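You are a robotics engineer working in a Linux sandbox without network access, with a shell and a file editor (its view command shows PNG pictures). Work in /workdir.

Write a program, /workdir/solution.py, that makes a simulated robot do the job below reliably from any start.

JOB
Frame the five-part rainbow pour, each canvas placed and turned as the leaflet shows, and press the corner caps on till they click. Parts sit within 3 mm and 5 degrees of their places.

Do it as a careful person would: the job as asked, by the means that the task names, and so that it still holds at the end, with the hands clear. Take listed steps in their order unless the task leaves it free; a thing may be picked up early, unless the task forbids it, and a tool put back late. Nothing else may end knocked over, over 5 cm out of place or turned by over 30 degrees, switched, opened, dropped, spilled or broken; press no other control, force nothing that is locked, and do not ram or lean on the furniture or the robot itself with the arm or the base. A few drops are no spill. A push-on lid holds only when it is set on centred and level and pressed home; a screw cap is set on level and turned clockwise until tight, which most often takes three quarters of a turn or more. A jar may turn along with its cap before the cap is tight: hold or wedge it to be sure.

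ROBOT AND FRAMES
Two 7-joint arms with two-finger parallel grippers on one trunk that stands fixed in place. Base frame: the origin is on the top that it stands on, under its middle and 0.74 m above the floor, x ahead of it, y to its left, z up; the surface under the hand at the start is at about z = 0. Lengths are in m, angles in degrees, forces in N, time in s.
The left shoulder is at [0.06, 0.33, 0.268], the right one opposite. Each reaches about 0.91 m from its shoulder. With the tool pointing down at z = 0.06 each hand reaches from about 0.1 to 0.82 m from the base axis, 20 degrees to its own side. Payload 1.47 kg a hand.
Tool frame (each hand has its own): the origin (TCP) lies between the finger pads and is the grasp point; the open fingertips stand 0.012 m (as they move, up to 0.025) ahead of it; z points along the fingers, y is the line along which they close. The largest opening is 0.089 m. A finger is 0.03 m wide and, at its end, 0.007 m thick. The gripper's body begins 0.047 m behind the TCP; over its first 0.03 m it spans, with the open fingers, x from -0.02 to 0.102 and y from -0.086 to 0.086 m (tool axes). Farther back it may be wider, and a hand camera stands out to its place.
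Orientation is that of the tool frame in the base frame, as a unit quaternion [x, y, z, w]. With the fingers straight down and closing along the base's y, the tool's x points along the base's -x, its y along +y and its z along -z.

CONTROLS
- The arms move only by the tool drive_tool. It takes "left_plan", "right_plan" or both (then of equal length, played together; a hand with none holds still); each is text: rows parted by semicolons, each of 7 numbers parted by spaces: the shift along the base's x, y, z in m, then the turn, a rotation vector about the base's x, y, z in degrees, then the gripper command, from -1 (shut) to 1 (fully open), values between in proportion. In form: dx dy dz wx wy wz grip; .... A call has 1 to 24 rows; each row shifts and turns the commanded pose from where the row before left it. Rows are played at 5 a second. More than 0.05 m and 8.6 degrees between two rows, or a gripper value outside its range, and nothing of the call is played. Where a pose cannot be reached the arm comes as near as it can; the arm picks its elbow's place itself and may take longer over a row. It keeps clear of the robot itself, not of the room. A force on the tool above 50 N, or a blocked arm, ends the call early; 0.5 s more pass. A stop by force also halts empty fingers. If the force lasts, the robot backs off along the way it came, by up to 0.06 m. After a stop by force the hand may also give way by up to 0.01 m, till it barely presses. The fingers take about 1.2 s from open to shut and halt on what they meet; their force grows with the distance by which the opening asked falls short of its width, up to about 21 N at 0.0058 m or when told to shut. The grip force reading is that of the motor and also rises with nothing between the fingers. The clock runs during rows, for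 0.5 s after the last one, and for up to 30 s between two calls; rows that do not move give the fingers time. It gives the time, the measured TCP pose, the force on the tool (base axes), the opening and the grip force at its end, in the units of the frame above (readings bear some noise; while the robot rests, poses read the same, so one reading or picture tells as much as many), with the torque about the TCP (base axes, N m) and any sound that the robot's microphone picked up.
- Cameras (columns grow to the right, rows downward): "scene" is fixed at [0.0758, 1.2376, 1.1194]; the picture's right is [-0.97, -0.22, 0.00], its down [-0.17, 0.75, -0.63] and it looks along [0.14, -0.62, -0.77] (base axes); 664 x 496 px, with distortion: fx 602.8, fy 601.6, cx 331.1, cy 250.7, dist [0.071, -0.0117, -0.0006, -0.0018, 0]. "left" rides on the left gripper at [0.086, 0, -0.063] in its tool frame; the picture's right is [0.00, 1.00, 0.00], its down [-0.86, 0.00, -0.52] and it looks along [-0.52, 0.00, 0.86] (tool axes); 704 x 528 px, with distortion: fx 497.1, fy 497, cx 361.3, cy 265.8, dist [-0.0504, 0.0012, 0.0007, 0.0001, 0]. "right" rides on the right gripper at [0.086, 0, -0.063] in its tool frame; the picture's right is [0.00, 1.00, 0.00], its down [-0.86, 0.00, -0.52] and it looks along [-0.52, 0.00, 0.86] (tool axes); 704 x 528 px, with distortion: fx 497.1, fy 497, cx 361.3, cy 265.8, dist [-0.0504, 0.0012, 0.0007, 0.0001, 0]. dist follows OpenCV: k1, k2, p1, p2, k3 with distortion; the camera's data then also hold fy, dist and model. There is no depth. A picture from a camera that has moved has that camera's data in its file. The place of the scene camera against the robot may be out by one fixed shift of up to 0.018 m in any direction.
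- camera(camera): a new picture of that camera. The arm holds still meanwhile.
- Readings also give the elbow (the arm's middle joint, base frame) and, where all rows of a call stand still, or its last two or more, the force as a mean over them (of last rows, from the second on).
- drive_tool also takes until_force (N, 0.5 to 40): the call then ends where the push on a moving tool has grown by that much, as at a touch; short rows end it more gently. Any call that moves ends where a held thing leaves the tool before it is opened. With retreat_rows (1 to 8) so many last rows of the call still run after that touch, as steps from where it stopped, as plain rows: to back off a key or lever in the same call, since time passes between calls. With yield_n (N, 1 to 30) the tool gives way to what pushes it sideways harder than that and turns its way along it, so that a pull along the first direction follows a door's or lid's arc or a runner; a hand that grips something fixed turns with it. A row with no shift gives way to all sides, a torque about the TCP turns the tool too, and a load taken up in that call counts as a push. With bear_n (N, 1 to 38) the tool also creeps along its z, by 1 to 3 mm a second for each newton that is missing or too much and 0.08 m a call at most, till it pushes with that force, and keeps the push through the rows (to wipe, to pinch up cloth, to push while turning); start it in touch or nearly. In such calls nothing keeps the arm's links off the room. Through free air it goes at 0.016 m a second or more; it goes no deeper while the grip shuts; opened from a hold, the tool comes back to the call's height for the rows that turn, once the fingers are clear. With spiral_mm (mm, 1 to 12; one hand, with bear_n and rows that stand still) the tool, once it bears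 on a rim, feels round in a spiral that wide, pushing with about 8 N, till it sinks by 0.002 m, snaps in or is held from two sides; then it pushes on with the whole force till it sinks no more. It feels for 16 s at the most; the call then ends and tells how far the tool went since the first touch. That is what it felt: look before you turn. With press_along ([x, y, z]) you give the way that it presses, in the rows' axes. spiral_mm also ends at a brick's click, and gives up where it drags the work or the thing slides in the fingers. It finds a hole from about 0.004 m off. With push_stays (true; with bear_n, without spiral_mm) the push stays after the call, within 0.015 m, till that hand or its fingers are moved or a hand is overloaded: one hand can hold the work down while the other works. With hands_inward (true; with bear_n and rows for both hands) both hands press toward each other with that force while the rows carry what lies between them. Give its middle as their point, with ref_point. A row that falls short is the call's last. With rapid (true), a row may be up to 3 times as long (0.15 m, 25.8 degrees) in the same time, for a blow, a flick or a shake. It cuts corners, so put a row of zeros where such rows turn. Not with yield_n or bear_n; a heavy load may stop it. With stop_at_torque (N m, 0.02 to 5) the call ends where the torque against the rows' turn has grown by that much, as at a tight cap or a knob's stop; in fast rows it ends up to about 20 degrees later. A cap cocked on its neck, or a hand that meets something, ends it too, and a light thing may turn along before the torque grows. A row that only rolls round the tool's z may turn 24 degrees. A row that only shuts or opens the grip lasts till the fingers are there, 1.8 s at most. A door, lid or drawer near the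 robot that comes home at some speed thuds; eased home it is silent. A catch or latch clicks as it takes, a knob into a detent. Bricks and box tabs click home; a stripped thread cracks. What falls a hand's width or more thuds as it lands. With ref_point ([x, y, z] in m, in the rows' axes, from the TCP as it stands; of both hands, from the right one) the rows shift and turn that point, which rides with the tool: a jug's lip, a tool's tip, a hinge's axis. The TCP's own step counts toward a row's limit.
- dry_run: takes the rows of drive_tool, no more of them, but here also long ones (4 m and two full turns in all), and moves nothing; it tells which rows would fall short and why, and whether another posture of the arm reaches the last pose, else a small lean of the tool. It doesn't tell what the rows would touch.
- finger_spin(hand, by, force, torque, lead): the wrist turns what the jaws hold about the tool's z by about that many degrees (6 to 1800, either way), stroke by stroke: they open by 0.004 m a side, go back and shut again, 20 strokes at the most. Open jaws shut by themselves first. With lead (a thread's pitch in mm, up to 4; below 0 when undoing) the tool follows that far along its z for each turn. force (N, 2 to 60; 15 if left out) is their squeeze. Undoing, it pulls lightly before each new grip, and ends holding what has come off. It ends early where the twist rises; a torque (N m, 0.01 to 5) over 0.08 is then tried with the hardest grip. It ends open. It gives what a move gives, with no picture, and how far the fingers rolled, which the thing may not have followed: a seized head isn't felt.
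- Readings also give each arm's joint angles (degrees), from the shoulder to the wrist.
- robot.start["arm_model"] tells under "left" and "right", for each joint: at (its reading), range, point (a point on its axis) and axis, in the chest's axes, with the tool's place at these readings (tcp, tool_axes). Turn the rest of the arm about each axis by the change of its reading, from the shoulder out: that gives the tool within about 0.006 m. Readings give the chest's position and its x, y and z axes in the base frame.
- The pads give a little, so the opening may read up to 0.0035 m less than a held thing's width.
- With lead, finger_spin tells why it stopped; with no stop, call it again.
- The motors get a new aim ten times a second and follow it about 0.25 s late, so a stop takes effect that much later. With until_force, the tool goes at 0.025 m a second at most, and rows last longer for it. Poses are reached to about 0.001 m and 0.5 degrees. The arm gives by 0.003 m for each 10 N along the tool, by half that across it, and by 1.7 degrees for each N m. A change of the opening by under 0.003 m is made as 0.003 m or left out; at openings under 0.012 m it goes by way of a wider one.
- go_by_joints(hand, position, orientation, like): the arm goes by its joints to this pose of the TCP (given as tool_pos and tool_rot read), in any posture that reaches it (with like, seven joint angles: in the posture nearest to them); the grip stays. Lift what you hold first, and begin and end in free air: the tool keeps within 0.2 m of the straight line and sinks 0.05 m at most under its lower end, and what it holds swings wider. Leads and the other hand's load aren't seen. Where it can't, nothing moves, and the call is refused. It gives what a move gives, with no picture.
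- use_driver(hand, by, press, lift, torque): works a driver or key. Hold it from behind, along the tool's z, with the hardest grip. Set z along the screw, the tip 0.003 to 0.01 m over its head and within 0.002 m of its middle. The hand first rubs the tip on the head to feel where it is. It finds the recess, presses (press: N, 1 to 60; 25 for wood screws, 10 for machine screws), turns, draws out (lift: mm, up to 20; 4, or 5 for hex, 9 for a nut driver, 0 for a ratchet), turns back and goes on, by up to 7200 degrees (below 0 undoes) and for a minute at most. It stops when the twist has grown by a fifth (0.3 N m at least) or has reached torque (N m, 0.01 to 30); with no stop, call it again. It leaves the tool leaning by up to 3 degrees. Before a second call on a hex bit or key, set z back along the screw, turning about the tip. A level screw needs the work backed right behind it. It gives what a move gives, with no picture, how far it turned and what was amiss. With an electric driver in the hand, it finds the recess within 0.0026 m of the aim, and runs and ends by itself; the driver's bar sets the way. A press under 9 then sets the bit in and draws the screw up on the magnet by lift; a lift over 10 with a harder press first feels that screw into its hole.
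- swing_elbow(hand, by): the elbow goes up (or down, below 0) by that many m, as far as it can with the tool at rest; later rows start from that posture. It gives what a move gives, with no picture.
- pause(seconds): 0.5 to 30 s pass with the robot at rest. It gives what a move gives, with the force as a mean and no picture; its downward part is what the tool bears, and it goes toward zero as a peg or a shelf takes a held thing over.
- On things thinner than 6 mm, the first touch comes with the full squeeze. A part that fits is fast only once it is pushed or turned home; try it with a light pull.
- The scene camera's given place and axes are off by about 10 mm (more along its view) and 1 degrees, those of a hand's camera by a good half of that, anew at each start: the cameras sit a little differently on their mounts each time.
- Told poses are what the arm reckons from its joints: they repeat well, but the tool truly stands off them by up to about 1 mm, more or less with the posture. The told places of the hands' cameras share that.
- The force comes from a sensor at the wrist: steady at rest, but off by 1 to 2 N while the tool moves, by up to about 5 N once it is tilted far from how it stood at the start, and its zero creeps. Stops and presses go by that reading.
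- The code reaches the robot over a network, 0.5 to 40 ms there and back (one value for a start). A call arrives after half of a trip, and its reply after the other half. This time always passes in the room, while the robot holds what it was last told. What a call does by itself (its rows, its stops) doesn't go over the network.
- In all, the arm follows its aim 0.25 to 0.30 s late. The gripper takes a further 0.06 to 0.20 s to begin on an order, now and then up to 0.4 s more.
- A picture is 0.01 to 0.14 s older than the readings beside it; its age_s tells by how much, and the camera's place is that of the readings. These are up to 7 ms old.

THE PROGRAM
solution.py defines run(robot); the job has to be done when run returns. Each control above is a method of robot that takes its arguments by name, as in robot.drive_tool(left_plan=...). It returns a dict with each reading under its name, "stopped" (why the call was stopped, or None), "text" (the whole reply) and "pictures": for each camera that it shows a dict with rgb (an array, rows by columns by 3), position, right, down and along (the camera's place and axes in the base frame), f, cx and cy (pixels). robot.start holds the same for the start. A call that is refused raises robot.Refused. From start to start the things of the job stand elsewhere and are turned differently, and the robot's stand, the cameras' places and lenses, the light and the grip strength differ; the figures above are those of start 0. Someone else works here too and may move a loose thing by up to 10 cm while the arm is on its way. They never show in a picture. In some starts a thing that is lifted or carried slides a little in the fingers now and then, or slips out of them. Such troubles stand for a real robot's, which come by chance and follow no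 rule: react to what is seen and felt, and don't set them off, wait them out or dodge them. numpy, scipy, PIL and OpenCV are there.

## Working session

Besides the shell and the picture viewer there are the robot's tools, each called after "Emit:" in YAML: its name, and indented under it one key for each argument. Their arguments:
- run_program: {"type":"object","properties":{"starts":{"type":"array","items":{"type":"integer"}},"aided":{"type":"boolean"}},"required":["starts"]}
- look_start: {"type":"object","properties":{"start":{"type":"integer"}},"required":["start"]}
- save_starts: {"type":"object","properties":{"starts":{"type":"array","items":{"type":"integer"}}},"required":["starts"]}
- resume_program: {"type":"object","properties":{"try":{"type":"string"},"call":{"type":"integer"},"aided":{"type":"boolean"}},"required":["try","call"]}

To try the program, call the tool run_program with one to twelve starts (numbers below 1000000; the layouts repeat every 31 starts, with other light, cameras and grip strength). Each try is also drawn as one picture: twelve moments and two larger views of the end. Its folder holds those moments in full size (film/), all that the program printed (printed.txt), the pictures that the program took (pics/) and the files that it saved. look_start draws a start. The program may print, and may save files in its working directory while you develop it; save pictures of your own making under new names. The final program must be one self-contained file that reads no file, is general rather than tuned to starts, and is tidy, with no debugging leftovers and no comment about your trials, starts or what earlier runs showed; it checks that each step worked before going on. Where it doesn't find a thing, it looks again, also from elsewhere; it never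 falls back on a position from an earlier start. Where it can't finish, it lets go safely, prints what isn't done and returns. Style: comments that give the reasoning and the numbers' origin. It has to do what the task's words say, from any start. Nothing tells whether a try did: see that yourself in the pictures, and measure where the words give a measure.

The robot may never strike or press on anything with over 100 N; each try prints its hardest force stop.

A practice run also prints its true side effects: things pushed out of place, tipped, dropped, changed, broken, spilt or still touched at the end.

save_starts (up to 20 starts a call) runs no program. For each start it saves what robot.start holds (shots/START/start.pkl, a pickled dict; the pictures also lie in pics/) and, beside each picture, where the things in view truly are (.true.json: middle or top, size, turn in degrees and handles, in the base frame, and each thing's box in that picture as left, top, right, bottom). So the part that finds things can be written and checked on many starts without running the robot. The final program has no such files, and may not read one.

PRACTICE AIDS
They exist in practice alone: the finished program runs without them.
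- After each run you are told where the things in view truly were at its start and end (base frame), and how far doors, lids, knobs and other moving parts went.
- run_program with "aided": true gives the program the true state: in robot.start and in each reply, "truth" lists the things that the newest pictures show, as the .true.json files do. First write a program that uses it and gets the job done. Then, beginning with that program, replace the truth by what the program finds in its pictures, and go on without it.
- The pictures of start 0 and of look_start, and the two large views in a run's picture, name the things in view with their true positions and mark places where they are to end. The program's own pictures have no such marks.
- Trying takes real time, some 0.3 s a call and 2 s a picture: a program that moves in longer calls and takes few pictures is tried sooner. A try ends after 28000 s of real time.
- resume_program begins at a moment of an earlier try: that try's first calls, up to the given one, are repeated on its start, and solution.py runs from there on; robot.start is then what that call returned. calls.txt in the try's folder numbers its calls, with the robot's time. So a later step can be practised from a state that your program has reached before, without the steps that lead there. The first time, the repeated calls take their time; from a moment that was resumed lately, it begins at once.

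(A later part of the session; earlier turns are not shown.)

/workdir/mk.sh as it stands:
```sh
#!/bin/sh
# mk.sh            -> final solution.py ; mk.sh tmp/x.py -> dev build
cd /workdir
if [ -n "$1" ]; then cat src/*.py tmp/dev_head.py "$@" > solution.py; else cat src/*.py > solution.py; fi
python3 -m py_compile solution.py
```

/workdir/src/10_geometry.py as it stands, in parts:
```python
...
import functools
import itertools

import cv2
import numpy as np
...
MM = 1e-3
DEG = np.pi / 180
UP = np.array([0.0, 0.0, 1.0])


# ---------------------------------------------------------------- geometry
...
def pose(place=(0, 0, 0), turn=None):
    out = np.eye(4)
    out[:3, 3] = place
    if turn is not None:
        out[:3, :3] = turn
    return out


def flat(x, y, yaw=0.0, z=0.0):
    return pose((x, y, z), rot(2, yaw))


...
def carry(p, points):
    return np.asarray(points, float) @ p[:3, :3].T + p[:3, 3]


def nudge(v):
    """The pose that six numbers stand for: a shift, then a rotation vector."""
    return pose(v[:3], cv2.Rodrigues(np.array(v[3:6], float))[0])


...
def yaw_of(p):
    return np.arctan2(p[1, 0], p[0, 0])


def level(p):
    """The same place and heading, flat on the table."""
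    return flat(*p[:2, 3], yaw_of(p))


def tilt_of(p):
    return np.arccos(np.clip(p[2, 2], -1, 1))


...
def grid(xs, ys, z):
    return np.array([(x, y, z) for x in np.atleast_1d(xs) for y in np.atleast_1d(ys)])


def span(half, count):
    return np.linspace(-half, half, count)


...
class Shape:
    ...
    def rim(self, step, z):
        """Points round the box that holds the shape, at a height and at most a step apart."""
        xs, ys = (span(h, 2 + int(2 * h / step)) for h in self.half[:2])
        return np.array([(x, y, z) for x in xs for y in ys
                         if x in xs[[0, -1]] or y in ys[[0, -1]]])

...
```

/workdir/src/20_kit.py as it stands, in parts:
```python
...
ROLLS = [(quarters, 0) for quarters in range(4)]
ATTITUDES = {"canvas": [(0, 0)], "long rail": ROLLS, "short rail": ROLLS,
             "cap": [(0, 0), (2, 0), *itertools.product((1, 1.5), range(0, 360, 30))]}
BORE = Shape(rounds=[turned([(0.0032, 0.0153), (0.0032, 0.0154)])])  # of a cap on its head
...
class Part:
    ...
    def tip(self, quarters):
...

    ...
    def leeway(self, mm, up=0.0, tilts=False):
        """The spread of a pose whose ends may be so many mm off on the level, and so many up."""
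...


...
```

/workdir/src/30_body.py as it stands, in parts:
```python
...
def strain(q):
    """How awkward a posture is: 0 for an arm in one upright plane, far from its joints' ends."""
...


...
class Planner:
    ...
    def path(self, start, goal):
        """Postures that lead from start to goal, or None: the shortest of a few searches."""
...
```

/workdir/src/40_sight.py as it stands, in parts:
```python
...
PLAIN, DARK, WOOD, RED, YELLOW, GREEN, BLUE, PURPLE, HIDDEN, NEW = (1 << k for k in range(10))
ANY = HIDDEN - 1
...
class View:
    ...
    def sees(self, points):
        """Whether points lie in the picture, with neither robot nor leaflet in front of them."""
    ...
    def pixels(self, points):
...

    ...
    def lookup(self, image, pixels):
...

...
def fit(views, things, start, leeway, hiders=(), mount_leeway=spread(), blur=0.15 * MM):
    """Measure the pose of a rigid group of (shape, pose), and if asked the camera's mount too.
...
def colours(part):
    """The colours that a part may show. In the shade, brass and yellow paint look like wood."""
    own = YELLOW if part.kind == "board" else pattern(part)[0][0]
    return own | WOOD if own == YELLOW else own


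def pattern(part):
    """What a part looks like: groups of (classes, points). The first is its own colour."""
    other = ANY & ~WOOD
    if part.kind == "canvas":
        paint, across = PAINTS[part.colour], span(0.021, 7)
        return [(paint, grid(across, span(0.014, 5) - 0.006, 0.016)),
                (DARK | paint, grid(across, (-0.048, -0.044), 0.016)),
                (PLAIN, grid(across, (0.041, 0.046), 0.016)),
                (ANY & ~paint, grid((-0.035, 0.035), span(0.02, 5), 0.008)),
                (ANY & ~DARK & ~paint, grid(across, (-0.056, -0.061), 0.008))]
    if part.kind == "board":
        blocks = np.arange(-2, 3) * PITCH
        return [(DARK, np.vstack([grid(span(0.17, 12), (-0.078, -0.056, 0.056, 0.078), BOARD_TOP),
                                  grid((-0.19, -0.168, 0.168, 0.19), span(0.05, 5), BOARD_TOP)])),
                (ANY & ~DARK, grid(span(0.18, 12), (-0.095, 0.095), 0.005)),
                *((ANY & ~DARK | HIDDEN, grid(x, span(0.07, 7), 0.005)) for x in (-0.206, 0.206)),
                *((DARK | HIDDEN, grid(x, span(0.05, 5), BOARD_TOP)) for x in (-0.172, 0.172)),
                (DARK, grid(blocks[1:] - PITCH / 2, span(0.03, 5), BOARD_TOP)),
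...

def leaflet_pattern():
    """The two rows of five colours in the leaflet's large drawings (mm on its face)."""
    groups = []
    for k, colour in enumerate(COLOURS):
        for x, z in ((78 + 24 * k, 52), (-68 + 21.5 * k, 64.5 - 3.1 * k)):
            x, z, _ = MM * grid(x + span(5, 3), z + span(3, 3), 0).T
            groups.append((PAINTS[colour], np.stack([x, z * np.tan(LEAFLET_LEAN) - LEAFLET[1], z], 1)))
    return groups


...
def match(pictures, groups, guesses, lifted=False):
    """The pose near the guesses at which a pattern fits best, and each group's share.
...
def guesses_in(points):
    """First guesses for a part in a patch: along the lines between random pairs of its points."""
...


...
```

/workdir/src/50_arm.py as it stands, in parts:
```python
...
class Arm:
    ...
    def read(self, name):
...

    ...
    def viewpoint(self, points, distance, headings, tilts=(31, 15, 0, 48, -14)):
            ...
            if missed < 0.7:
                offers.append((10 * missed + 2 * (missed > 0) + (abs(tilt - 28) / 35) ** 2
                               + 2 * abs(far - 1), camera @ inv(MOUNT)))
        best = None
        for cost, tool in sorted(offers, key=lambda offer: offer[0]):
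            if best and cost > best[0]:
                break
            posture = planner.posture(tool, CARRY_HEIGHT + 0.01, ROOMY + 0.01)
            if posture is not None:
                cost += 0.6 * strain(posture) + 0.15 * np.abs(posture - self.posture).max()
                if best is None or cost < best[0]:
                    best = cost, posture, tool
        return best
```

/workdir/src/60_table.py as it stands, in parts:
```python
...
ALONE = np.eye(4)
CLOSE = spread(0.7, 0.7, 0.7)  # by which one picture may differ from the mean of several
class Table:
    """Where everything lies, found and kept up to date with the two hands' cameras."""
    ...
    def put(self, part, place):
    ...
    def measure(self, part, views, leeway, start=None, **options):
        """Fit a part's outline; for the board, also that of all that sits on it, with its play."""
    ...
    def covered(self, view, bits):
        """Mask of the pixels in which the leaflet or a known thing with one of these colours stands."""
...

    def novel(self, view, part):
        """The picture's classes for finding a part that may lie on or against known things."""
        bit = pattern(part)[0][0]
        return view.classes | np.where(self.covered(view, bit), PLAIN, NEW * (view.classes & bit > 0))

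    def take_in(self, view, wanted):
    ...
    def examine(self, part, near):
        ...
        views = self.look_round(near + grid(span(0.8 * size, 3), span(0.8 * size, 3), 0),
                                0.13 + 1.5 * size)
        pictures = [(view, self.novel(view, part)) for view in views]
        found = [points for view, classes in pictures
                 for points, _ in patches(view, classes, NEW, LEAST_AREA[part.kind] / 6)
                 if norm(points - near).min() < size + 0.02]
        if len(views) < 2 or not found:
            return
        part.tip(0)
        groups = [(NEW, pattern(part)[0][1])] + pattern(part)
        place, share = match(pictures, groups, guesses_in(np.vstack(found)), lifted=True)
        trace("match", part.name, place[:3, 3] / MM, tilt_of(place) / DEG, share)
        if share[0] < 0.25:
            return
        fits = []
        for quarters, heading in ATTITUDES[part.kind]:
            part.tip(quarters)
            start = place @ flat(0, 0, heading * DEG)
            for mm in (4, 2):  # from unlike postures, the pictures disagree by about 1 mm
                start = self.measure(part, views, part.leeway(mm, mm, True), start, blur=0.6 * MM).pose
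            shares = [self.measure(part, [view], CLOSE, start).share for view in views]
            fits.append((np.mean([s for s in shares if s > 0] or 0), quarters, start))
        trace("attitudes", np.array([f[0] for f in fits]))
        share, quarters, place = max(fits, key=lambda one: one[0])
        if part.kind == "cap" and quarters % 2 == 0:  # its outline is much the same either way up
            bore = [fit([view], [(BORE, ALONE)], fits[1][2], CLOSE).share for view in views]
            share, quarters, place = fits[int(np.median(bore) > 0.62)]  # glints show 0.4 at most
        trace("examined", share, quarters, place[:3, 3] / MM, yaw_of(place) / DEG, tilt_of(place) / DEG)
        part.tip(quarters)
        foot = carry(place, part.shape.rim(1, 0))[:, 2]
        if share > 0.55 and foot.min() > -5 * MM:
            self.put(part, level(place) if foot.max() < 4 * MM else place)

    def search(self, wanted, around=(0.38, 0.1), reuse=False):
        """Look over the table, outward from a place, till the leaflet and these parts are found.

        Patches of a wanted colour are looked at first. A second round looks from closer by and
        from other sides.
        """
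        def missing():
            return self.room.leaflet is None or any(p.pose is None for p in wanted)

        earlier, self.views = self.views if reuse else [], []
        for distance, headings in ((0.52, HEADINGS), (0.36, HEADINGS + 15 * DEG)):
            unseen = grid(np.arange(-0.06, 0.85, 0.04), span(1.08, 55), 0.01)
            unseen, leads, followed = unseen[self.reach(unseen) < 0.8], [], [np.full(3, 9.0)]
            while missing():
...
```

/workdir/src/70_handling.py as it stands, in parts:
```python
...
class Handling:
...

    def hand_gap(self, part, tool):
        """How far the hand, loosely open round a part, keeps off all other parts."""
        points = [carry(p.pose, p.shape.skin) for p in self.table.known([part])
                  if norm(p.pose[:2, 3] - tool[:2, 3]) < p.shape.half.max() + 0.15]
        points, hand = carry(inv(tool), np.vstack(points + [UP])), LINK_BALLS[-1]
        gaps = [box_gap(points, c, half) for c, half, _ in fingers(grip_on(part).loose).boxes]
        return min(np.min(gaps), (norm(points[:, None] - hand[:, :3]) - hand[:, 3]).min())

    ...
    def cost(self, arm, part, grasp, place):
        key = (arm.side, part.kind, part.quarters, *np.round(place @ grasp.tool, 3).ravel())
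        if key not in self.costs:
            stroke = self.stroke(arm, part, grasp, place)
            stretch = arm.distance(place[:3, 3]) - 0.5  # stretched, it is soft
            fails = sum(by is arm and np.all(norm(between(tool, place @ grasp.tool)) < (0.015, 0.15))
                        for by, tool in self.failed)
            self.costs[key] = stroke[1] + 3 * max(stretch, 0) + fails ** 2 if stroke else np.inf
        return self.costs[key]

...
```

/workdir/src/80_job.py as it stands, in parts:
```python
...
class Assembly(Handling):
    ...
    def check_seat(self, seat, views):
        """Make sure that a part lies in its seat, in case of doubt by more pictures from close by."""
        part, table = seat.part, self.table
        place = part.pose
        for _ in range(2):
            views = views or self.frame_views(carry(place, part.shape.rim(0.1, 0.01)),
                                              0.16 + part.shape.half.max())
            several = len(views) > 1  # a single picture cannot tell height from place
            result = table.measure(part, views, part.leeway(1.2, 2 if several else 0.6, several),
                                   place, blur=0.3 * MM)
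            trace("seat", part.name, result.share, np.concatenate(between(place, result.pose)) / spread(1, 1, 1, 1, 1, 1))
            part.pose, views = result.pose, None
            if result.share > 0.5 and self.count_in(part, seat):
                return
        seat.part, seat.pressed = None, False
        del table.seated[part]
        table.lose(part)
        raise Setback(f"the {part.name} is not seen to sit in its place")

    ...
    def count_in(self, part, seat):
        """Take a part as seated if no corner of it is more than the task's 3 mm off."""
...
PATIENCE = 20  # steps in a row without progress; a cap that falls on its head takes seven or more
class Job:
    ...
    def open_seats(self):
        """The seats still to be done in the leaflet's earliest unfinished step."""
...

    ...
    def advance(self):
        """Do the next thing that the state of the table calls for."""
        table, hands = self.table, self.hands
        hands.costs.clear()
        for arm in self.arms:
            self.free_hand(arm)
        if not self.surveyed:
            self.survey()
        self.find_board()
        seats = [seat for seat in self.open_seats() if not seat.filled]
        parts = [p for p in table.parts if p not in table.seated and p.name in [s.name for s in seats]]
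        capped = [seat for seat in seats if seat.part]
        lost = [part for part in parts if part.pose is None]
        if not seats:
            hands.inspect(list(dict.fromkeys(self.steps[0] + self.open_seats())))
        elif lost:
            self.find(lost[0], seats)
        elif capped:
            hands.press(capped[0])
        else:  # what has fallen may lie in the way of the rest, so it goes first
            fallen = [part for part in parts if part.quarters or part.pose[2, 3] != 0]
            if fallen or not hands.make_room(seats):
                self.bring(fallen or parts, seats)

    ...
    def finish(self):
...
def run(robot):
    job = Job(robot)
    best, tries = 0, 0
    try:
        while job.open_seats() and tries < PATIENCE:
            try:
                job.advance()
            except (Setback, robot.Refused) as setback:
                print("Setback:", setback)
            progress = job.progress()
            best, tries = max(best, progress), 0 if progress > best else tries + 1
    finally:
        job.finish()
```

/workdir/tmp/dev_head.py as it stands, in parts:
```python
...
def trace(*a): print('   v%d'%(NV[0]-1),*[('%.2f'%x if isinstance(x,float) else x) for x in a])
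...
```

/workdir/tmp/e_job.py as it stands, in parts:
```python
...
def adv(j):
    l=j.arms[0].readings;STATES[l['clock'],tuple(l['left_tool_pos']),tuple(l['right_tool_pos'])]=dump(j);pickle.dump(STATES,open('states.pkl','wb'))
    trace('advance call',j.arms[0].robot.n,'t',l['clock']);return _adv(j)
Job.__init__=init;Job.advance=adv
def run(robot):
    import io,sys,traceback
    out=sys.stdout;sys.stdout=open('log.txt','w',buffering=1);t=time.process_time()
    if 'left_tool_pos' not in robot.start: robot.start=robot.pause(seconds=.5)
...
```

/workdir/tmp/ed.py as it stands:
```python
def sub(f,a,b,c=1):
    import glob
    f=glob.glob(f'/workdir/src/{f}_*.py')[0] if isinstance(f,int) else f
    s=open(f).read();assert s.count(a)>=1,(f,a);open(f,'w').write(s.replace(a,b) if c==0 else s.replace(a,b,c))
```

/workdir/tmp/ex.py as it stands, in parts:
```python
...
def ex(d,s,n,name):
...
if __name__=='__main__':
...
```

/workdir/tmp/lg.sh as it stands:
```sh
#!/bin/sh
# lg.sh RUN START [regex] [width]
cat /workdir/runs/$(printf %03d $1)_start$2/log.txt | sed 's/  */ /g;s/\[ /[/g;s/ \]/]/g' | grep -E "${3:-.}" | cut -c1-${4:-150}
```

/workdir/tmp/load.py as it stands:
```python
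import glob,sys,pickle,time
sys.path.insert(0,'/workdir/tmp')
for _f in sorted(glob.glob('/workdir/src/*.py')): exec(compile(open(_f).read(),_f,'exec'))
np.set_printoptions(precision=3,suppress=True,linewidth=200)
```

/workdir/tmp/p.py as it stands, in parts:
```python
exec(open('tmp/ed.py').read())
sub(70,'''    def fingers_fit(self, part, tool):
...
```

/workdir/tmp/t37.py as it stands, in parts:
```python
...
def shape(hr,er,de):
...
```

View /workdir/tmp/a.png

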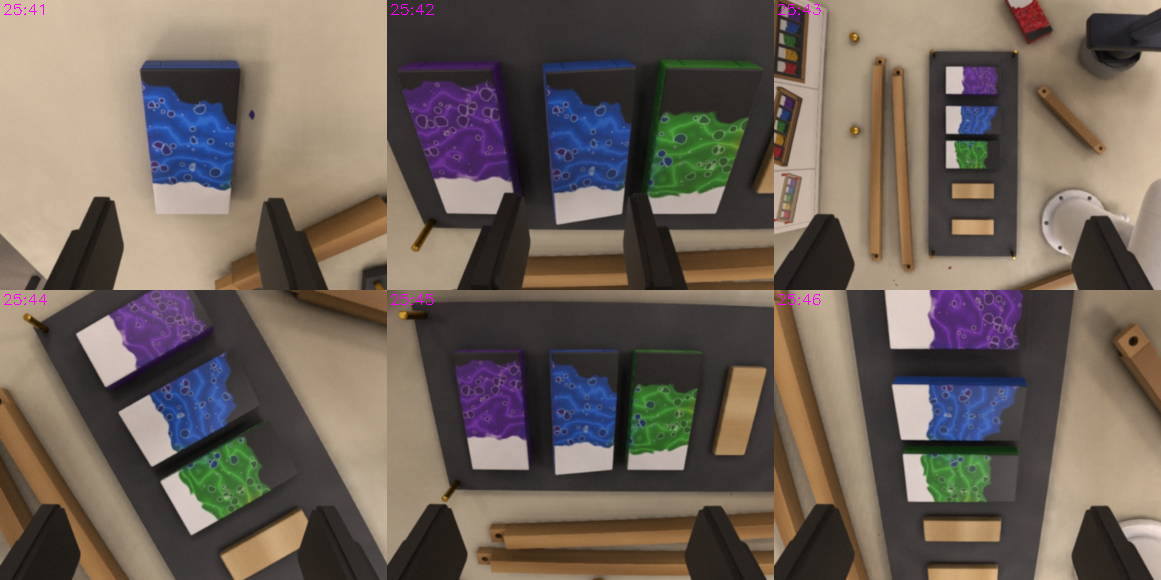

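```bash
cd /workdir && python3 - <<'E'
exec(open('tmp/ed.py').read())
s=open('src/60_table.py').read()
a=s.index('        part.tip(0)\n        groups = [(NEW');b=s.index('    def search(self')
s=s[:a]+'''        part.tip(0)
        groups = [(NEW, pattern(part)[0][1])] + pattern(part)
        if part.kind == "canvas":  # it may lie on the board, where its black end doesn't show
            groups.pop()
        place, share = match(pictures, groups, guesses_in(np.vstack(found)), lifted=True)
        trace("match", part.name, place[:3, 3] / MM, tilt_of(place) / DEG, share)
        if share[0] < 0.25:
            return
        share, quarters, place = self.attitude(part, views, place)
        trace("examined", share, quarters, place[:3, 3] / MM, yaw_of(place) / DEG, tilt_of(place) / DEG)
        part.tip(quarters)
        foot = carry(place, part.shape.rim(1, 0))[:, 2]
        if share > 0.55 and foot.min() > -5 * MM:
            self.put(part, level(place) if foot.max() < 4 * MM else place)

    def attitude(self, part, views, rough):
        """Share, quarter turns and pose of the best fit in all views, from a rough pose."""
        def tried(quarters, start):
            part.tip(quarters)
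            for mm in (4, 2):  # from unlike postures, the pictures disagree by about 1 mm
                start = self.measure(part, views, part.leeway(mm, mm, True), start, blur=0.6 * MM).pose
            shares = [self.measure(part, [view], CLOSE, start).share for view in views]
            return np.mean([s for s in shares if s > 0] or 0), quarters, start

        fits = [tried(quarters, rough @ flat(0, 0, heading * DEG))
                for quarters, heading in ATTITUDES[part.kind]]
        share, quarters, place = max(fits, key=first)
        if part.kind == "cap" and quarters % 2 == 0:  # its outline is much the same either way up
            bore = [fit([view], [(BORE, ALONE)], fits[1][2], CLOSE).share for view in views]
            share, quarters, place = fits[int(np.median(bore) > 0.62)]  # glints show 0.4 at most
        part.tip(quarters)
        for jolt in np.random.default_rng(0).normal(size=(16, 6)) * 2 * part.leeway(2, 3, True):
            if share < 0.75:  # it may lie more aslant than its colours told
                share, _, place = max((share, quarters, place), tried(quarters, place @ nudge(jolt)),
                                      key=first)
        return share, quarters, place

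'''+s[b:]
open('src/60_table.py','w').write(s)
sub(20,'ATTITUDES = {"canvas": [(0, 0)],','ATTITUDES = {"canvas": [(0, 0), (0, 180)],') if 0 else None
sub(10,'import itertools\n','import itertools\nimport operator\n')
sub(10,'UP = np.array([0.0, 0.0, 1.0])\n','UP = np.array([0.0, 0.0, 1.0])\nfirst = operator.itemgetter(0)  # offers are tuples that begin with their cost or their worth\n')
import re,glob
for f in glob.glob('src/*.py'):
    s=open(f).read();t=re.sub(r'key=lambda (\w+): \1\[0\]\)','key=first)',s)
    if t!=s: open(f,'w').write(t)
E
grep -n "\bfirst\b" src/*.py | grep -v "key=first\|#\|\"\"\"" | head; time python3 tmp/ex.py 37 25 46,66,75,97,116 "blue canvas" | cut -c1-110; grep -l "match .* canvas" runs/0[23]*/log.txt
```

```text
src/40_sight.py:153:    Several random first guesses are each drawn to their nearest edges by least squares with an
src/60_table.py:197:        Patches of a wanted colour are looked at first. A second round looks from closer by and
TRUE [0.255, 0.136, 0.024] -90.0 12
   v-1 match blue canvas [260.84 139.41  -4.01] 0.02 [1. 1. 1. 1. 1.]
   v-1 examined 0.70 0 [255.73 134.45  15.64] -90.45 11.47
grasp 0.07506164796942212 0.0 0.0s
TRUE [0.255, 0.136, 0.024] -90.0 12
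   v-1 match blue canvas [258.47 137.94   1.51] 0.06 [1. 1. 1. 1. 1.]
   v-1 examined 0.74 0 [255.85 134.4   15.3 ] -90.35 10.63
grasp 0.06199055224551006 0.0 0.0s
TRUE [0.255, 0.136, 0.024] -90.0 12
   v-1 match blue canvas [248.31 134.39   9.6 ] 0.01 [1.   1.   0.67 1.   1.  ]
   v-1 examined 0.67 0 [255.94 134.2   16.26] -90.38 11.76
grasp 0.06932443230146632 0.0 0.0s
TRUE [0.255, 0.136, 0.024] -90.0 12
   v-1 match blue canvas [246.48 134.06   9.72] 0.52 [1. 1. 1. 1. 1.]
   v-1 examined 0.65 0 [255.52 134.31  16.2 ] -90.36 11.64
grasp 0.07016990258311709 0.0 0.0s
TRUE [0.255, 0.136, 0.024] -90.0 12
   v-1 match blue canvas [260.4  138.81  -2.73] 0.01 [1. 1. 1. 1. 1.]
   v-1 examined 0.67 0 [255.62 134.4   15.84] -90.44 11.60
grasp 0.07333258921324155 0.0 0.0s
runs/031_start24/log.txt
runs/033_start0/log.txt
runs/033_start24/log.txt
runs/034_start7/log.txt
runs/037_start25/log.txt
runs/037_start9/log.txt
real	0m23.589s
user	0m21.207s
sys	0m2.639s
```

```bash
cd /workdir && cat > tmp/exall.py <<'E'
import sys;sys.path.insert(0,'/workdir/tmp');__n=__name__;__name__='x';exec(open('/workdir/tmp/ex.py').read())
import glob,re,io,contextlib
for f in sorted(glob.glob('runs/0%s_*/log.txt'%sys.argv[1])):
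    d,s=map(int,re.findall(r'\d+',f)[:2]);c=collections.Counter()
    for m in re.finditer(r'v(\d+) match ([a-z ]+) \[',open(f).read()):
        c[m[2]]+=1
        if c[m[2]]>2 or not re.search(sys.argv[2],m[2]): continue
        o=io.StringIO()
        try:
            with contextlib.redirect_stdout(o): ex(d,s,int(m[1]),m[2])
        except Exception as e: print(d,s,m[1],'ERR',repr(e)[:50]);continue
        L=re.sub(' +',' ',o.getvalue()).strip().split('\n');print(d,s,m[1],m[2],L[0][4:],'|',L[-1][14:])
E
python3 tmp/exall.py '3[1-7]' canvas | grep -v "^37 25" | cut -c1-140
```

```text
31 24 52 blue canvas  [0.446, 0.423, 0.008] -85.0 0 | 0.98 0 [445.89 422.61 0.38] -84.76 0.43
33 0 38 green canvas  [0.545, 0.006, 0.008] -14.0 0 | 0.94 0 [545.41 5.53 0.06] -13.77 0.28
33 24 35 green canvas  [0.312, -0.221, 0.008] -101.0 0 | 0.98 0 [ 312.68 -220.19 -0.81] -100.38 1.29
34 7 21 yellow canvas  [0.598, 0.399, 0.008] 87.0 0 | 0.98 0 [597.99 398.14 0.32] 86.81 0.97
34 7 38 blue canvas  [0.675, 0.434, 0.008] -155.0 0 | 0.96 0 [675.52 434.05 0.26] -154.96 0.47
37 9 22 green canvas  [0.484, -0.323, 0.008] 21.0 0 | 0.37 0 [ 471.5 -295.64 -0.85] 21.12 8.77
```

```bash
cd /workdir && python3 - <<'E'
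exec(open('tmp/ed.py').read())
sub(60,'''        if part.kind == "canvas":  # it may lie on the board, where its black end doesn't show
            groups.pop()
''','')
sub(60,'''        return view.classes | np.where(self.covered(view, bit), PLAIN, NEW * (view.classes & bit > 0))
''','''        return (view.classes | HIDDEN * self.covered(view, DARK)  # on the board, black doesn't show
                | np.where(self.covered(view, bit), PLAIN, NEW * (view.classes & bit > 0)))
''')
sub(40,"(ANY & ~DARK & ~paint, grid(across, (-0.056","(ANY & ~DARK & ~paint | HIDDEN, grid(across, (-0.056")
sub(40,'''    own = YELLOW if part.kind == "board" else pattern(part)[0][0]
    return own | WOOD if own == YELLOW else own
''','''    own = DARK | YELLOW if part.kind == "board" else pattern(part)[0][0]
    return own | WOOD if own & YELLOW else own
''')
sub(80,'''            part.pose, views = result.pose, None
            if result.share > 0.5 and self.count_in(part, seat):
                return
''','''            upside_down = part.kind == "canvas" and any(is_reversed(view, place) for view in views)
            part.pose, views = result.pose, None
            if result.share > 0.5 and not upside_down and self.count_in(part, seat):
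                return
''')
sub(40,'''def leaflet_pattern():''','''def is_reversed(view, place):
    """Whether a canvas is seen to be brighter at what should be its black end than at the other."""
    white, black = (carry(place, grid(span(0.018, 5), y, 0.016)) for y in (0.044, -0.044))
    light = [np.median(view.lookup(view.rgb.min(2), view.pixels(end))) for end in (white, black)]
    return view.sees(np.vstack([white, black])).all() and light[1] > light[0]


def leaflet_pattern():''')
E
python3 tmp/exall.py '3[1-7]' canvas > tmp/d1.txt & python3 tmp/exall.py '3[4-7]' 'cap|rail' > tmp/d2.txt; wait; cat tmp/d1.txt tmp/d2.txt | sed 's/\.[0-9][0-9]*\([] ]\)/&/g;s/ canvas//;s/, /,/g' | cut -c1-110
```

```text
31 24 52 blue  [0.446,0.423,0.008] -85.0 0 | 0.98 0 [445.89 422.62 0.39] -84.75 0.46
33 0 38 green  [0.545,0.006,0.008] -14.0 0 | 0.93 0 [545.37 5.5 -0.02] -13.76 0.06
33 24 35 green  [0.312,-0.221,0.008] -101.0 0 | 0.98 0 [ 312.66 -220.18 -0.75] -100.38 1.30
34 7 21 yellow  [0.598,0.399,0.008] 87.0 0 | 0.97 0 [597.99 398.14 0.32] 86.81 0.97
34 7 38 blue  [0.675,0.434,0.008] -155.0 0 | 0.97 0 [675.52 434.05 0.25] -154.96 0.47
37 25 46 blue  [0.255,0.136,0.024] -90.0 12 | 0.70 0 [255.75 134.47 15.6 ] -90.45 11.42
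37 25 66 blue  [0.255,0.136,0.024] -90.0 12 | 0.74 0 [255.85 134.4 15.29] -90.35 10.62
37 9 22 green  [0.484,-0.323,0.008] 21.0 0 | 0.80 0 [ 484.4 -322.88 0.3 ] 21.42 0.29
34 13 62 short rail  [0.207,0.542,0.01] -58.0 0 | 0.97 0 [206.17 542.06 0.12] -57.33 0.49
34 13 79 cap  [0.196,-0.133,0.008] -172.0 0 | 0.78 0 [ 195.59 -131.65 -0.73] 12.05 2.32
34 4 64 long rail  [0.361,0.264,0.009] -95.0 90 | 0.87 3 [359.19 262.91 0.27] 85.24 6.26
34 8 61 short rail  [0.406,0.079,0.035] 7.0 92 | 0.95 3 [403.29 77.36 26.33] -173.35 18.30
34 8 67 short rail  [0.45,0.453,0.009] -180.0 90 | 0.94 1 [450.89 452.34 -0.4 ] -179.96 0.27
35 4 3 long rail  [0.395,0.263,0.009] -86.0 90 | 0.97 3 [394.88 261.9 -0.37] 93.87 0.31
35 4 10 long rail  [0.435,0.15,0.01] 90.0 0 | 0.97 0 [434.58 149.48 -0.84] -89.82 0.17
36 8 5 short rail  [0.175,-0.077,0.009] -49.0 90 | 0.92 1 [174.08 -76.84 -1.2 ] -49.20 0.37
36 8 11 short rail  [0.4,-0.109,0.01] 0.0 0 | 0.98 0 [ 399.98 -108.97 -0.35] -179.70 0.94
36 8 32 cap  [0.197,0.007,0.008] 174.0 88 | 0.81 1 [197.35 6.94 -1.15] 170.30 1.42
36 8 42 cap  [0.254,-0.033,0.008] -109.0 0 | 0.84 0 [253.61 -33.15 -0.96] -116.54 0.18
37 17 62 short rail  [0.371,0.222,0.01] -76.0 0 | 0.94 0 [368.6 221.72 -0.2 ] 104.50 6.61
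37 17 89 cap  [0.385,-0.09,0.009] 61.0 135 | 0.99 1.50 [384.72 -89.92 -0.13] -91.65 1.98
37 17 110 cap  [0.385,-0.09,0.009] 61.0 135 | 0.99 1.50 [384.73 -89.25 0.6 ] -92.73 3.47
37 29 58 short rail  [0.462,0.308,0.01] 7.0 0 | 0.91 0 [462.46 308.06 -0.15] 6.53 0.26
```

```bash
cd /workdir && tmp/lg.sh 37 17 . 120 | sed -n 136,150p | grep -v attit; grep -B3 -A1 "w 0.0 g\|w 0.02[3-9].* g [1-9]" runs/037_start17/moves.txt | head -6 | cut -c1-120;  tmp/lg.sh 37 25 "REFUSED|A view" 150 | sed 's/REFUSED go_by_joints//;s/it found no way.*//;s/\. / /g' | awk '!s[$0]++' | head -24
```

```text
 v56 peck 0 12.20 [-0.03 -0.01 -12.18] [0.14 -0. 0.1] 0.01
 v56 down [0.02 0.11 0.12]
 v57 board 0.79 [-0.09 -0.09 0.22 0.04]
 v57 alone 1.00 [-0.05 0.06 -0.1 0.] [377.5 -213.01 0.46] -44.38
 v57 seat short rail 0.99 [0.23 0.08 0.16 0. 0. -0.02]
 v57 advance call 250 t 309.10
 v57 == short rail left 0.23 0.00
Setback: the fingers did not close on the short rail
 v58 advance call 257 t 320.20
 v62 match short rail [370.68 221.19 0.] 0.00 [1. 1. 1. 1. 1. 1. 1.]
 v62 examined 0.94 0 [368.6 221.72 -0.2] 104.50 6.61
 v62 advance call 269 t 339.20
 v62 == short rail left 0.96 0.00
 v64 hold 0.93 [-0.11 0.14 0.05 0. -0.04 -0.02]
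253 316.2 go_by l [0.2788, 0.1877, 0.0971] w 0.0221 g 0.0 F [0.4, 0.5, -0.3]  
255 317.4 drive l [0.2793, 0.1886, 0.057] w 0.0221 g 0.2 F [0.3, 0.3, 0.0]  
256 318.9 drive l [0.279, 0.1886, 0.0318] w 0.0221 g 0.1 F [0.0, 0.3, -0.1]  
257 320.2 drive l [0.279, 0.1886, 0.0318] w 0.0 g 17.6 F [0.2, 0.4, 0.2]  
258 321.6 drive l [0.2792, 0.1891, 0.0999] w 0.0 g 18.1 F [0.0, 0.9, -0.6]  
259 326.4 go_by l [0.1713, 0.2517, 0.4316] w 0.0 g 18.1 F [0.3, -0.1, 0.4]  
  [0.16 0.42 0.43] [-35 -84 6 139 -8 96 25.] from [41.2, -43.8, -1.3, 165.3, 6.5, 53.5, -53.4] 
  [-0.09 0.39 0.65] [97 -82 9 97 22 103 -53.] from [87.1, -30.5, 21.7, 84.3, -162.5, -94.8, 102.7] 
A viewpoint is left out: the left arm has strayed from its path
  [-0.14 0.22 0.81] [123 -67 3 123 -97 -0 9.] from [87.1, -30.5, 21.7, 84.3, -162.5, -94.8, 102.7] 
  [-0.14 0.22 0.81] [123 -67 3 123 -97 -0 9.] from [109.8, -47.6, 12.4, 102.6, -135.8, -45.4, 60.2] 
  [0.24 0.27 0.56] [51 -58 -9 107 -11 102 -14.] from [41.2, -23.1, 7.3, 117.6, -7.9, 56.0, 21.2] 
  [0.12 0.1 0.73] [170 -78 -25 94 -9 79 -170.] from [155.7, -42.5, -6.5, 144.8, 4.4, 107.2, -162.7] 
  [0.12 0.1 0.73] [170 -78 -25 94 -9 79 -170.] from [160.9, -59.8, -15.2, 119.6, -0.8, 92.9, -167.9] 
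  [-0.04 -0.45 0.52] [16 -57 -5 115 -42 173 170.] from [93.2, -35.8, 32.3, 102.2, -3.5, 150.9, 140.1] 
  [-0.04 -0.45 0.52] [16 -57 -5 115 -42 173 170.] from [53.8, -46.6, 14.0, 108.7, -23.2, 161.5, 153.7] 
  [0.03 -0.42 0.53] [36 -52 4 112 -32 168 163.] from [53.8, -46.6, 14.0, 108.7, -23.2, 161.5, 153.7] 
  [0.05 -0.39 0.53] [45 -49 9 110 -27 165 159.] from [53.8, -46.6, 14.0, 108.7, -23.2, 161.5, 153.7] 
  [0.03 -0.42 0.53] [36 -52 4 112 -32 168 163.] from [36.5, -50.7, 12.1, 111.4, -32.6, 161.3, 147.1] 
  [-0.04 -0.45 0.52] [16 -57 -5 115 -42 173 170.] from [20.6, -53.8, 9.0, 114.4, -40.7, 160.4, 143.8] 
  [-0 -0.44 0.53] [26 -55 -0 113 -37 170 166.] from [20.6, -53.8, 9.0, 114.4, -40.7, 160.4, 143.8] 
  [0.24 0.27 0.56] [51 -58 -9 107 -11 102 -13.] from [41.6, -23.1, 7.1, 117.7, -8.2, 56.0, 21.5] 
  [0.15 0.27 0.44] [22 -73 1 128 3 110 -6.] from [-56.9, -50.1, -0.6, 153.4, -4.9, 28.8, 5.8] 
  [0.27 0.38 0.59] [134 -72 -46 68 30 145 15.] from [72.9, -50.8, -39.2, 83.1, 21.8, 132.8, 27.5] 
  [0.06 -0.48 0.28] [-57 -89 -6 160 -17 98 43.] from [-84.7, -43.7, -0.4, 162.9, -0.1, 60.8, 0.1] 
  [0.06 -0.48 0.28] [-57 -89 -6 160 -17 98 43.] from [-70.0, -66.1, -4.0, 161.3, -9.2, 79.5, 22.3] 
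  [0.08 -0.5 0.27] [-64 -78 -5 161 -13 89 33.] from [-70.0, -66.1, -4.0, 161.3, -9.2, 79.5, 22.3] 
  [0.06 -0.48 0.28] [-57 -89 -6 160 -17 98 43.] from [-71.7, -77.4, -0.8, 161.2, -8.2, 87.2, 26.3] 
  [0.07 -0.24 0.44] [35 -78 5 127 12 117 -16.] from [1.9, -24.3, 8.7, 136.5, -14.3, 20.9, 22.7] 
  [0.07 -0.24 0.44] [35 -78 5 127 12 117 -16.] from [18.5, -51.3, 6.6, 131.6, -1.0, 69.0, 3.0] 
```

```bash
cd /workdir && python3 - <<'E'
exec(open('tmp/ed.py').read())
sub(60,'''        if share > 0.55 and foot.min() > -5 * MM:
            self.put(part, level(place) if foot.max() < 4 * MM else place)
''','''        if foot.max() < 4 * MM:  # it lies on the table itself
            place = level(self.measure(part, views, part.leeway(2, 1), level(place), blur=0.6 * MM).pose)
        if share > 0.55 and foot.min() > -5 * MM:
            self.put(part, place)
''')
sub(50,"            if posture is not None:\n                cost += 0.6","            if posture is not None and strain(posture) < 2:  # no picture is worth a flipped wrist\n                cost += 0.6")
sub(70,"+ fails ** 2 if","+ fails ** 2 / 2 if")
sub(70,'''    def hand_gap(self, part, tool):''','''    def begin_step(self):
        self.costs, self.latest = {}, None

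    def note_setback(self):
        """A stroke that failed costs more from now on, so that others get their turn. If there
        was none to be made, the postures that were shunned get another chance."""
        if self.latest:
            self.failed.append(self.latest)
        else:
            for arm in self.arms:
                arm.refused.clear()

    def hand_gap(self, part, tool):''')
sub(80,"        hands.costs.clear()\n","        hands.begin_step()\n")
sub(80,'''            except (Setback, robot.Refused) as setback:
                print("Setback:", setback)
''','''            except Exception as setback:  # also a refused call, or a picture that allows no fit
                print("Setback:", setback)
                job.hands.note_setback()
''')
sub(80,'''    try:
        while job.open_seats() and tries < PATIENCE:
            try:
                job.advance()
            except Exception as setback:  # also a refused call, or a picture that allows no fit
                print("Setback:", setback)
                job.hands.note_setback()
            progress = job.progress()
            best, tries = max(best, progress), 0 if progress > best else tries + 1
    finally:
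        job.finish()''','''    while job.open_seats() and tries < PATIENCE:
        try:
            job.advance()
        except Exception as setback:  # also a refused call, or a picture that allows no fit
            print("Setback:", setback)
            job.hands.note_setback()
        progress = job.progress()
        best, tries = max(best, progress), 0 if progress > best else tries + 1
    job.finish()''')
sub('tmp/dev_head.py',"l['clock']);return _adv(j)","l['clock'])\n    try: return _adv(j)\n    except (Setback,j.arms[0].robot.Refused): raise\n    except Exception:\n        import traceback,sys;traceback.print_exc(file=sys.stdout);raise")
E
./mk.sh tmp/e_job.py; python3 tmp/dry.py 17 | cut -c1-100
```

```text
17 cpu10/2 yello r4.4, flip, [4/19>1/25 z12], [1/16>1/16 z12], [2/78>2/59 z15], [19/68>3/82 z22]
Traceback (most recent call last):
  File "<stdin>", line 50, in <module>
  File "<string>", line 4, in sub
AssertionError: ('tmp/dev_head.py', "l['clock']);return _adv(j)")
```

Emit:
run_program:
  starts: [17,14,24,25,5,10]
  aided: true

```text
start 17: the program ran to its end; ended at 3897 s after 2289 calls; force stops 2, the hardest at 85 N; side effects: none; picture: runs/039_start17/film.png
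truly, at the start (base frame, m): frame backboard middle [0.377, -0.213, 0.02], turned -44.0 degrees; red mini canvas middle [0.621, -0.459, 0.008], turned 172.0 degrees; yellow mini canvas middle [0.011, -0.163, 0.008], turned -24.0 degrees; green mini canvas middle [0.429, -0.651, 0.008], turned 15.0 degrees; blue mini canvas middle [0.19, -0.029, 0.008], turned 123.0 degrees; purple mini canvas middle [0.156, 0.147, 0.008], turned 54.0 degrees; long frame rail middle [0.493, -0.104, 0.01], turned -46.0 degrees; short frame rail middle [0.28, 0.189, 0.01], turned -74.0 degrees; long frame rail middle [0.512, -0.048, 0.01], turned -46.0 degrees; short frame rail middle [0.32, -0.456, 0.01], turned -18.0 degrees; corner cap middle [0.71, -0.358, 0.008], turned -13.0 degrees; corner cap middle [0.611, -0.281, 0.008], turned -62.0 degrees; corner cap middle [0.771, -0.315, 0.008], turned -52.0 degrees; corner cap middle [0.754, -0.258, 0.008], turned 20.0 degrees; frame leaflet middle [0.623, 0.029, 0.133], turned -46.0 degrees
truly, at the end (base frame, m): frame backboard middle [0.377, -0.213, 0.02], turned -44.0 degrees; red mini canvas middle [0.28, -0.118, 0.019], turned -44.0 degrees; yellow mini canvas middle [-0.131, -0.128, 0.008], turned 5.0 degrees; green mini canvas middle [0.377, -0.213, 0.019], turned -44.0 degrees; blue mini canvas middle [0.425, -0.261, 0.019], turned -44.0 degrees; purple mini canvas middle [0.475, -0.308, 0.019], turned -44.0 degrees; long frame rail middle [0.493, -0.104, 0.01], turned -46.0 degrees; short frame rail middle [0.28, 0.189, 0.01], turned -74.0 degrees; long frame rail middle [0.512, -0.048, 0.01], turned -46.0 degrees; short frame rail middle [0.32, -0.456, 0.01], turned -18.0 degrees; corner cap middle [0.71, -0.358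, 0.008], turned -13.0 degrees; corner cap middle [0.611, -0.281, 0.008], turned -62.0 degrees; corner cap middle [0.771, -0.315, 0.008], turned -52.0 degrees; corner cap middle [0.754, -0.258, 0.008], turned 20.0 degrees
Setback: a yellow canvas is not to be found
Setback: a yellow canvas is not to be found
Setback: a yellow canvas is not to be found
Setback: a yellow canvas is not to be found
Setback: a yellow canvas is not to be found
Not done: red canvas, yellow canvas, green canvas, blue canvas, purple canvas, long rail, long rail, short rai cpu 671

start 14: the program ran to its end; ended at 704 s after 511 calls; force stops 0; side effects: none; picture: runs/039_start14/film.png
truly, at the start (base frame, m): frame backboard middle [0.308, 0.182, 0.02], turned -93.0 degrees; red mini canvas middle [0.384, -0.304, 0.008], turned 20.0 degrees; yellow mini canvas middle [0.318, 0.46, 0.008], turned 82.0 degrees; green mini canvas middle [0.241, -0.22, 0.008], turned -151.0 degrees; blue mini canvas middle [0.357, 0.612, 0.008], turned -136.0 degrees; purple mini canvas middle [0.641, 0.444, 0.008], turned -120.0 degrees; long frame rail middle [0.435, 0.2, 0.01], turned -90.0 degrees; short frame rail middle [0.115, 0.449, 0.01], turned -22.0 degrees; long frame rail middle [0.482, 0.212, 0.01], turned 89.0 degrees; short frame rail middle [0.262, -0.093, 0.01], turned -21.0 degrees; corner cap middle [0.107, -0.019, 0.008], turned 7.0 degrees; corner cap middle [0.464, -0.085, 0.008], turned -123.0 degrees; corner cap middle [0.425, -0.094, 0.008], turned 50.0 degrees; corner cap middle [0.501, -0.034, 0.008], turned -140.0 degrees; frame leaflet middle [0.67, 0.129, 0.133], turned -86.0 degrees
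truly, at the end (base frame, m): frame backboard middle [0.308, 0.182, 0.02], turned -93.0 degrees; red mini canvas middle [0.316, 0.317, 0.019], turned -93.0 degrees; yellow mini canvas middle [0.311, 0.25, 0.019], turned -93.0 degrees; green mini canvas middle [0.307, 0.182, 0.019], turned -93.0 degrees; blue mini canvas middle [0.305, 0.114, 0.019], turned -93.0 degrees; purple mini canvas middle [0.3, 0.047, 0.019], turned -93.0 degrees; long frame rail middle [0.233, 0.186, 0.021], turned 87.0 degrees; short frame rail middle [0.319, 0.367, 0.021], turned 177.0 degrees; long frame rail middle [0.383, 0.177, 0.021], turned -93.0 degrees; short frame rail middle [0.298, -0.004, 0.021], turned -3.0 degrees; corner cap middle [0.244, 0.372, 0.039], turned 34.0 degrees; corner cap middle [0.223, 0.0, 0.039], turned 171.0 degrees; corner cap middle [0.393, 0.363, 0.039], turned 98.0 degrees; corner cap middle [0.372, -0.008, 0.039], turned 63.0 degrees
Setback: left arm: it fell short of its aim
Setback: left arm: it fell short of its aim
Setback: left arm: it fell short of its aim
Setback: left arm: it fell short of its aim
Setback: left arm: it fell short of its aim
The frame is finished. cpu 56

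start 24: the program ran to its end; ended at 754 s after 539 calls; force stops 0; side effects: none; picture: runs/039_start24/film.png
truly, at the start (base frame, m): frame backboard middle [0.18, 0.17, 0.02], turned -4.0 degrees; red mini canvas middle [0.288, -0.094, 0.008], turned -89.0 degrees; yellow mini canvas middle [0.182, 0.376, 0.008], turned -48.0 degrees; green mini canvas middle [0.304, -0.277, 0.008], turned -100.0 degrees; blue mini canvas middle [0.393, 0.494, 0.008], turned -86.0 degrees; purple mini canvas middle [0.4, 0.353, 0.008], turned 120.0 degrees; long frame rail middle [0.425, 0.082, 0.01], turned -89.0 degrees; short frame rail middle [0.179, 0.553, 0.01], turned -54.0 degrees; long frame rail middle [0.518, 0.199, 0.01], turned -90.0 degrees; short frame rail middle [0.478, -0.207, 0.01], turned -15.0 degrees; corner cap middle [0.475, -0.365, 0.008], turned -140.0 degrees; corner cap middle [0.481, -0.124, 0.008], turned 68.0 degrees; corner cap middle [0.416, -0.326, 0.008], turned -6.0 degrees; corner cap middle [0.041, -0.109, 0.008], turned 26.0 degrees; frame leaflet middle [0.697, 0.117, 0.133], turned -88.0 degrees
truly, at the end (base frame, m): frame backboard middle [0.319, 0.092, 0.02], turned -5.0 degrees; red mini canvas middle [0.183, 0.104, 0.019], turned -4.0 degrees; yellow mini canvas middle [0.251, 0.097, 0.019], turned -4.0 degrees; green mini canvas middle [0.319, 0.091, 0.019], turned -5.0 degrees; blue mini canvas middle [0.386, 0.087, 0.019], turned -4.0 degrees; purple mini canvas middle [0.454, 0.082, 0.019], turned -5.0 degrees; long frame rail middle [0.325, 0.167, 0.021], turned -5.0 degrees; short frame rail middle [0.133, 0.107, 0.021], turned 85.0 degrees; long frame rail middle [0.313, 0.017, 0.021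], turned 175.0 degrees; short frame rail middle [0.505, 0.077, 0.021], turned -94.0 degrees; corner cap middle [0.14, 0.181, 0.039], turned -129.0 degrees; corner cap middle [0.51, 0.152, 0.039], turned -87.0 degrees; corner cap middle [0.499, 0.002, 0.039], turned -137.0 degrees; corner cap middle [0.128, 0.032, 0.039], turned 60.0 degrees
Setback: the fingers did not close on the yellow canvas
Setback: the left arm cannot get at the short rail
The frame is finished. cpu 67

start 25: the program ran to its end; ended at 668 s after 433 calls; force stops 0; side effects: none; picture: runs/039_start25/film.png
truly, at the start (base frame, m): frame backboard middle [0.255, 0.2, 0.02], turned -90.0 degrees; red mini canvas middle [0.151, -0.067, 0.008], turned -152.0 degrees; yellow mini canvas middle [0.289, 0.534, 0.008], turned -91.0 degrees; green mini canvas middle [0.279, -0.188, 0.008], turned -62.0 degrees; blue mini canvas middle [0.064, 0.571, 0.008], turned 163.0 degrees; purple mini canvas middle [0.51, 0.517, 0.008], turned 162.0 degrees; long frame rail middle [0.388, 0.231, 0.01], turned -87.0 degrees; short frame rail middle [0.123, 0.456, 0.01], turned 21.0 degrees; long frame rail middle [0.437, 0.211, 0.01], turned -91.0 degrees; short frame rail middle [0.071, 0.134, 0.01], turned 136.0 degrees; corner cap middle [0.198, -0.287, 0.008], turned 23.0 degrees; corner cap middle [0.397, -0.235, 0.008], turned 38.0 degrees; corner cap middle [0.486, -0.024, 0.008], turned -147.0 degrees; corner cap middle [0.482, 0.156, 0.008], turned 152.0 degrees; frame leaflet middle [0.646, 0.125, 0.133], turned -92.0 degrees
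truly, at the end (base frame, m): frame backboard middle [0.281, 0.22, 0.02], turned -90.0 degrees; red mini canvas middle [0.28, 0.357, 0.019], turned -90.0 degrees; yellow mini canvas middle [0.281, 0.288, 0.019], turned -89.0 degrees; green mini canvas middle [0.282, 0.221, 0.019], turned -90.0 degrees; blue mini canvas middle [0.282, 0.153, 0.019], turned -90.0 degrees; purple mini canvas middle [0.282, 0.085, 0.019], turned -89.0 degrees; long frame rail middle [0.357, 0.221, 0.021], turned 90.0 degrees; short frame rail middle [0.28, 0.407, 0.021], turned 1.0 degrees; long frame rail middle [0.206, 0.221, 0.021], turned -90.0 degrees; short frame rail middle [0.282, 0.034, 0.021], turned -180.0 degrees; corner cap middle [0.198, -0.287, 0.008], turned 23.0 degrees; corner cap middle [0.34, 0.109, 0.019], turned -2.0 degrees; corner cap middle [0.486, -0.024, 0.008], turned -147.0 degrees; corner cap middle [0.355, 0.407, 0.039], turned 164.0 degrees
Setback: no arm gets at the cap
Setback: no arm gets at the cap
Setback: no arm gets at the cap
Setback: no arm gets at the cap
Setback: no arm gets at the cap
Not done: cap, cap, cap, cap cpu 142

start 5: the program ran to its end; ended at 613 s after 441 calls; force stops 0; side effects: none; picture: runs/039_start5/film.png
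truly, at the start (base frame, m): frame backboard middle [0.295, 0.156, 0.02], turned -95.0 degrees; red mini canvas middle [0.13, -0.112, 0.008], turned -71.0 degrees; yellow mini canvas middle [0.122, 0.52, 0.008], turned -100.0 degrees; green mini canvas middle [0.33, -0.321, 0.008], turned 95.0 degrees; blue mini canvas middle [0.316, 0.559, 0.008], turned 44.0 degrees; purple mini canvas middle [0.452, 0.436, 0.008], turned -40.0 degrees; long frame rail middle [0.425, 0.093, 0.01], turned -90.0 degrees; short frame rail middle [0.602, 0.464, 0.01], turned -98.0 degrees; long frame rail middle [0.485, 0.153, 0.01], turned -88.0 degrees; short frame rail middle [0.635, -0.223, 0.01], turned 10.0 degrees; corner cap middle [0.237, -0.119, 0.008], turned 134.0 degrees; corner cap middle [0.302, -0.144, 0.008], turned 147.0 degrees; corner cap middle [0.284, -0.21, 0.008], turned -127.0 degrees; corner cap middle [0.34, -0.25, 0.008], turned 99.0 degrees; frame leaflet middle [0.657, 0.071, 0.133], turned -77.0 degrees; masking tape middle [0.72, -0.41, 0.013], turned -70.0 degrees
truly, at the end (base frame, m): frame backboard middle [0.295, 0.156, 0.02], turned -95.0 degrees; red mini canvas middle [0.307, 0.292, 0.019], turned -95.0 degrees; yellow mini canvas middle [0.301, 0.224, 0.019], turned -95.0 degrees; green mini canvas middle [0.296, 0.156, 0.019], turned -95.0 degrees; blue mini canvas middle [0.29, 0.088, 0.019], turned -95.0 degrees; purple mini canvas middle [0.283, 0.021, 0.019], turned -95.0 degrees; long frame rail middle [0.371, 0.15, 0.021], turned 85.0 degrees; short frame rail middle [0.279, -0.029, 0.021], turned 175.0 degrees; long frame rail middle [0.22, 0.163, 0.021], turned 85.0 degrees; short frame rail middle [0.312, 0.342, 0.021],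 turned 175.0 degrees; corner cap middle [0.387, 0.335, 0.039], turned 165.0 degrees; corner cap middle [0.204, -0.023, 0.039], turned -159.0 degrees; corner cap middle [0.237, 0.348, 0.039], turned -70.0 degrees; corner cap middle [0.354, -0.036, 0.039], turned -114.0 degrees
The frame is finished. cpu 39

start 10: the program ran to its end; ended at 605 s after 440 calls; force stops 0; side effects: none; picture: runs/039_start10/film.png
truly, at the start (base frame, m): frame backboard middle [0.259, 0.311, 0.02], turned -73.0 degrees; red mini canvas middle [0.272, -0.008, 0.008], turned 166.0 degrees; yellow mini canvas middle [0.244, 0.626, 0.008], turned 158.0 degrees; green mini canvas middle [0.415, -0.053, 0.008], turned 157.0 degrees; blue mini canvas middle [0.363, 0.646, 0.008], turned -7.0 degrees; purple mini canvas middle [0.462, 0.645, 0.008], turned -155.0 degrees; long frame rail middle [0.44, 0.323, 0.01], turned -87.0 degrees; short frame rail middle [0.153, 0.696, 0.01], turned 87.0 degrees; long frame rail middle [0.526, 0.317, 0.01], turned -86.0 degrees; short frame rail middle [0.282, -0.229, 0.01], turned -176.0 degrees; corner cap middle [0.178, -0.11, 0.008], turned -51.0 degrees; corner cap middle [0.335, -0.062, 0.008], turned 169.0 degrees; corner cap middle [0.141, -0.072, 0.008], turned 64.0 degrees; corner cap middle [0.494, 0.019, 0.008], turned -87.0 degrees; frame leaflet middle [0.685, 0.219, 0.133], turned -91.0 degrees
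truly, at the end (base frame, m): frame backboard middle [0.307, 0.292, 0.02], turned -73.0 degrees; red mini canvas middle [0.267, 0.421, 0.019], turned -73.0 degrees; yellow mini canvas middle [0.287, 0.357, 0.019], turned -73.0 degrees; green mini canvas middle [0.308, 0.292, 0.019], turned -73.0 degrees; blue mini canvas middle [0.327, 0.227, 0.019], turned -73.0 degrees; purple mini canvas middle [0.347, 0.162, 0.019], turned -73.0 degrees; long frame rail middle [0.379, 0.315, 0.021], turned 107.0 degrees; short frame rail middle [0.361, 0.113, 0.021], turned -163.0 degrees; long frame rail middle [0.235, 0.269, 0.021], turned -73.0 degrees; short frame rail middle [0.252, 0.469, 0.021], turned -163.0 degrees; corner cap middle [0.323, 0.492, 0.039], turned 70.0 degrees; corner cap middle [0.434, 0.136, 0.039], turned 113.0 degrees; corner cap middle [0.18, 0.447, 0.039], turned 152.0 degrees; corner cap middle [0.29, 0.092, 0.04], turned -111.0 degrees
Setback: the long rail is no longer where it was
The frame is finished. cpu 43
```

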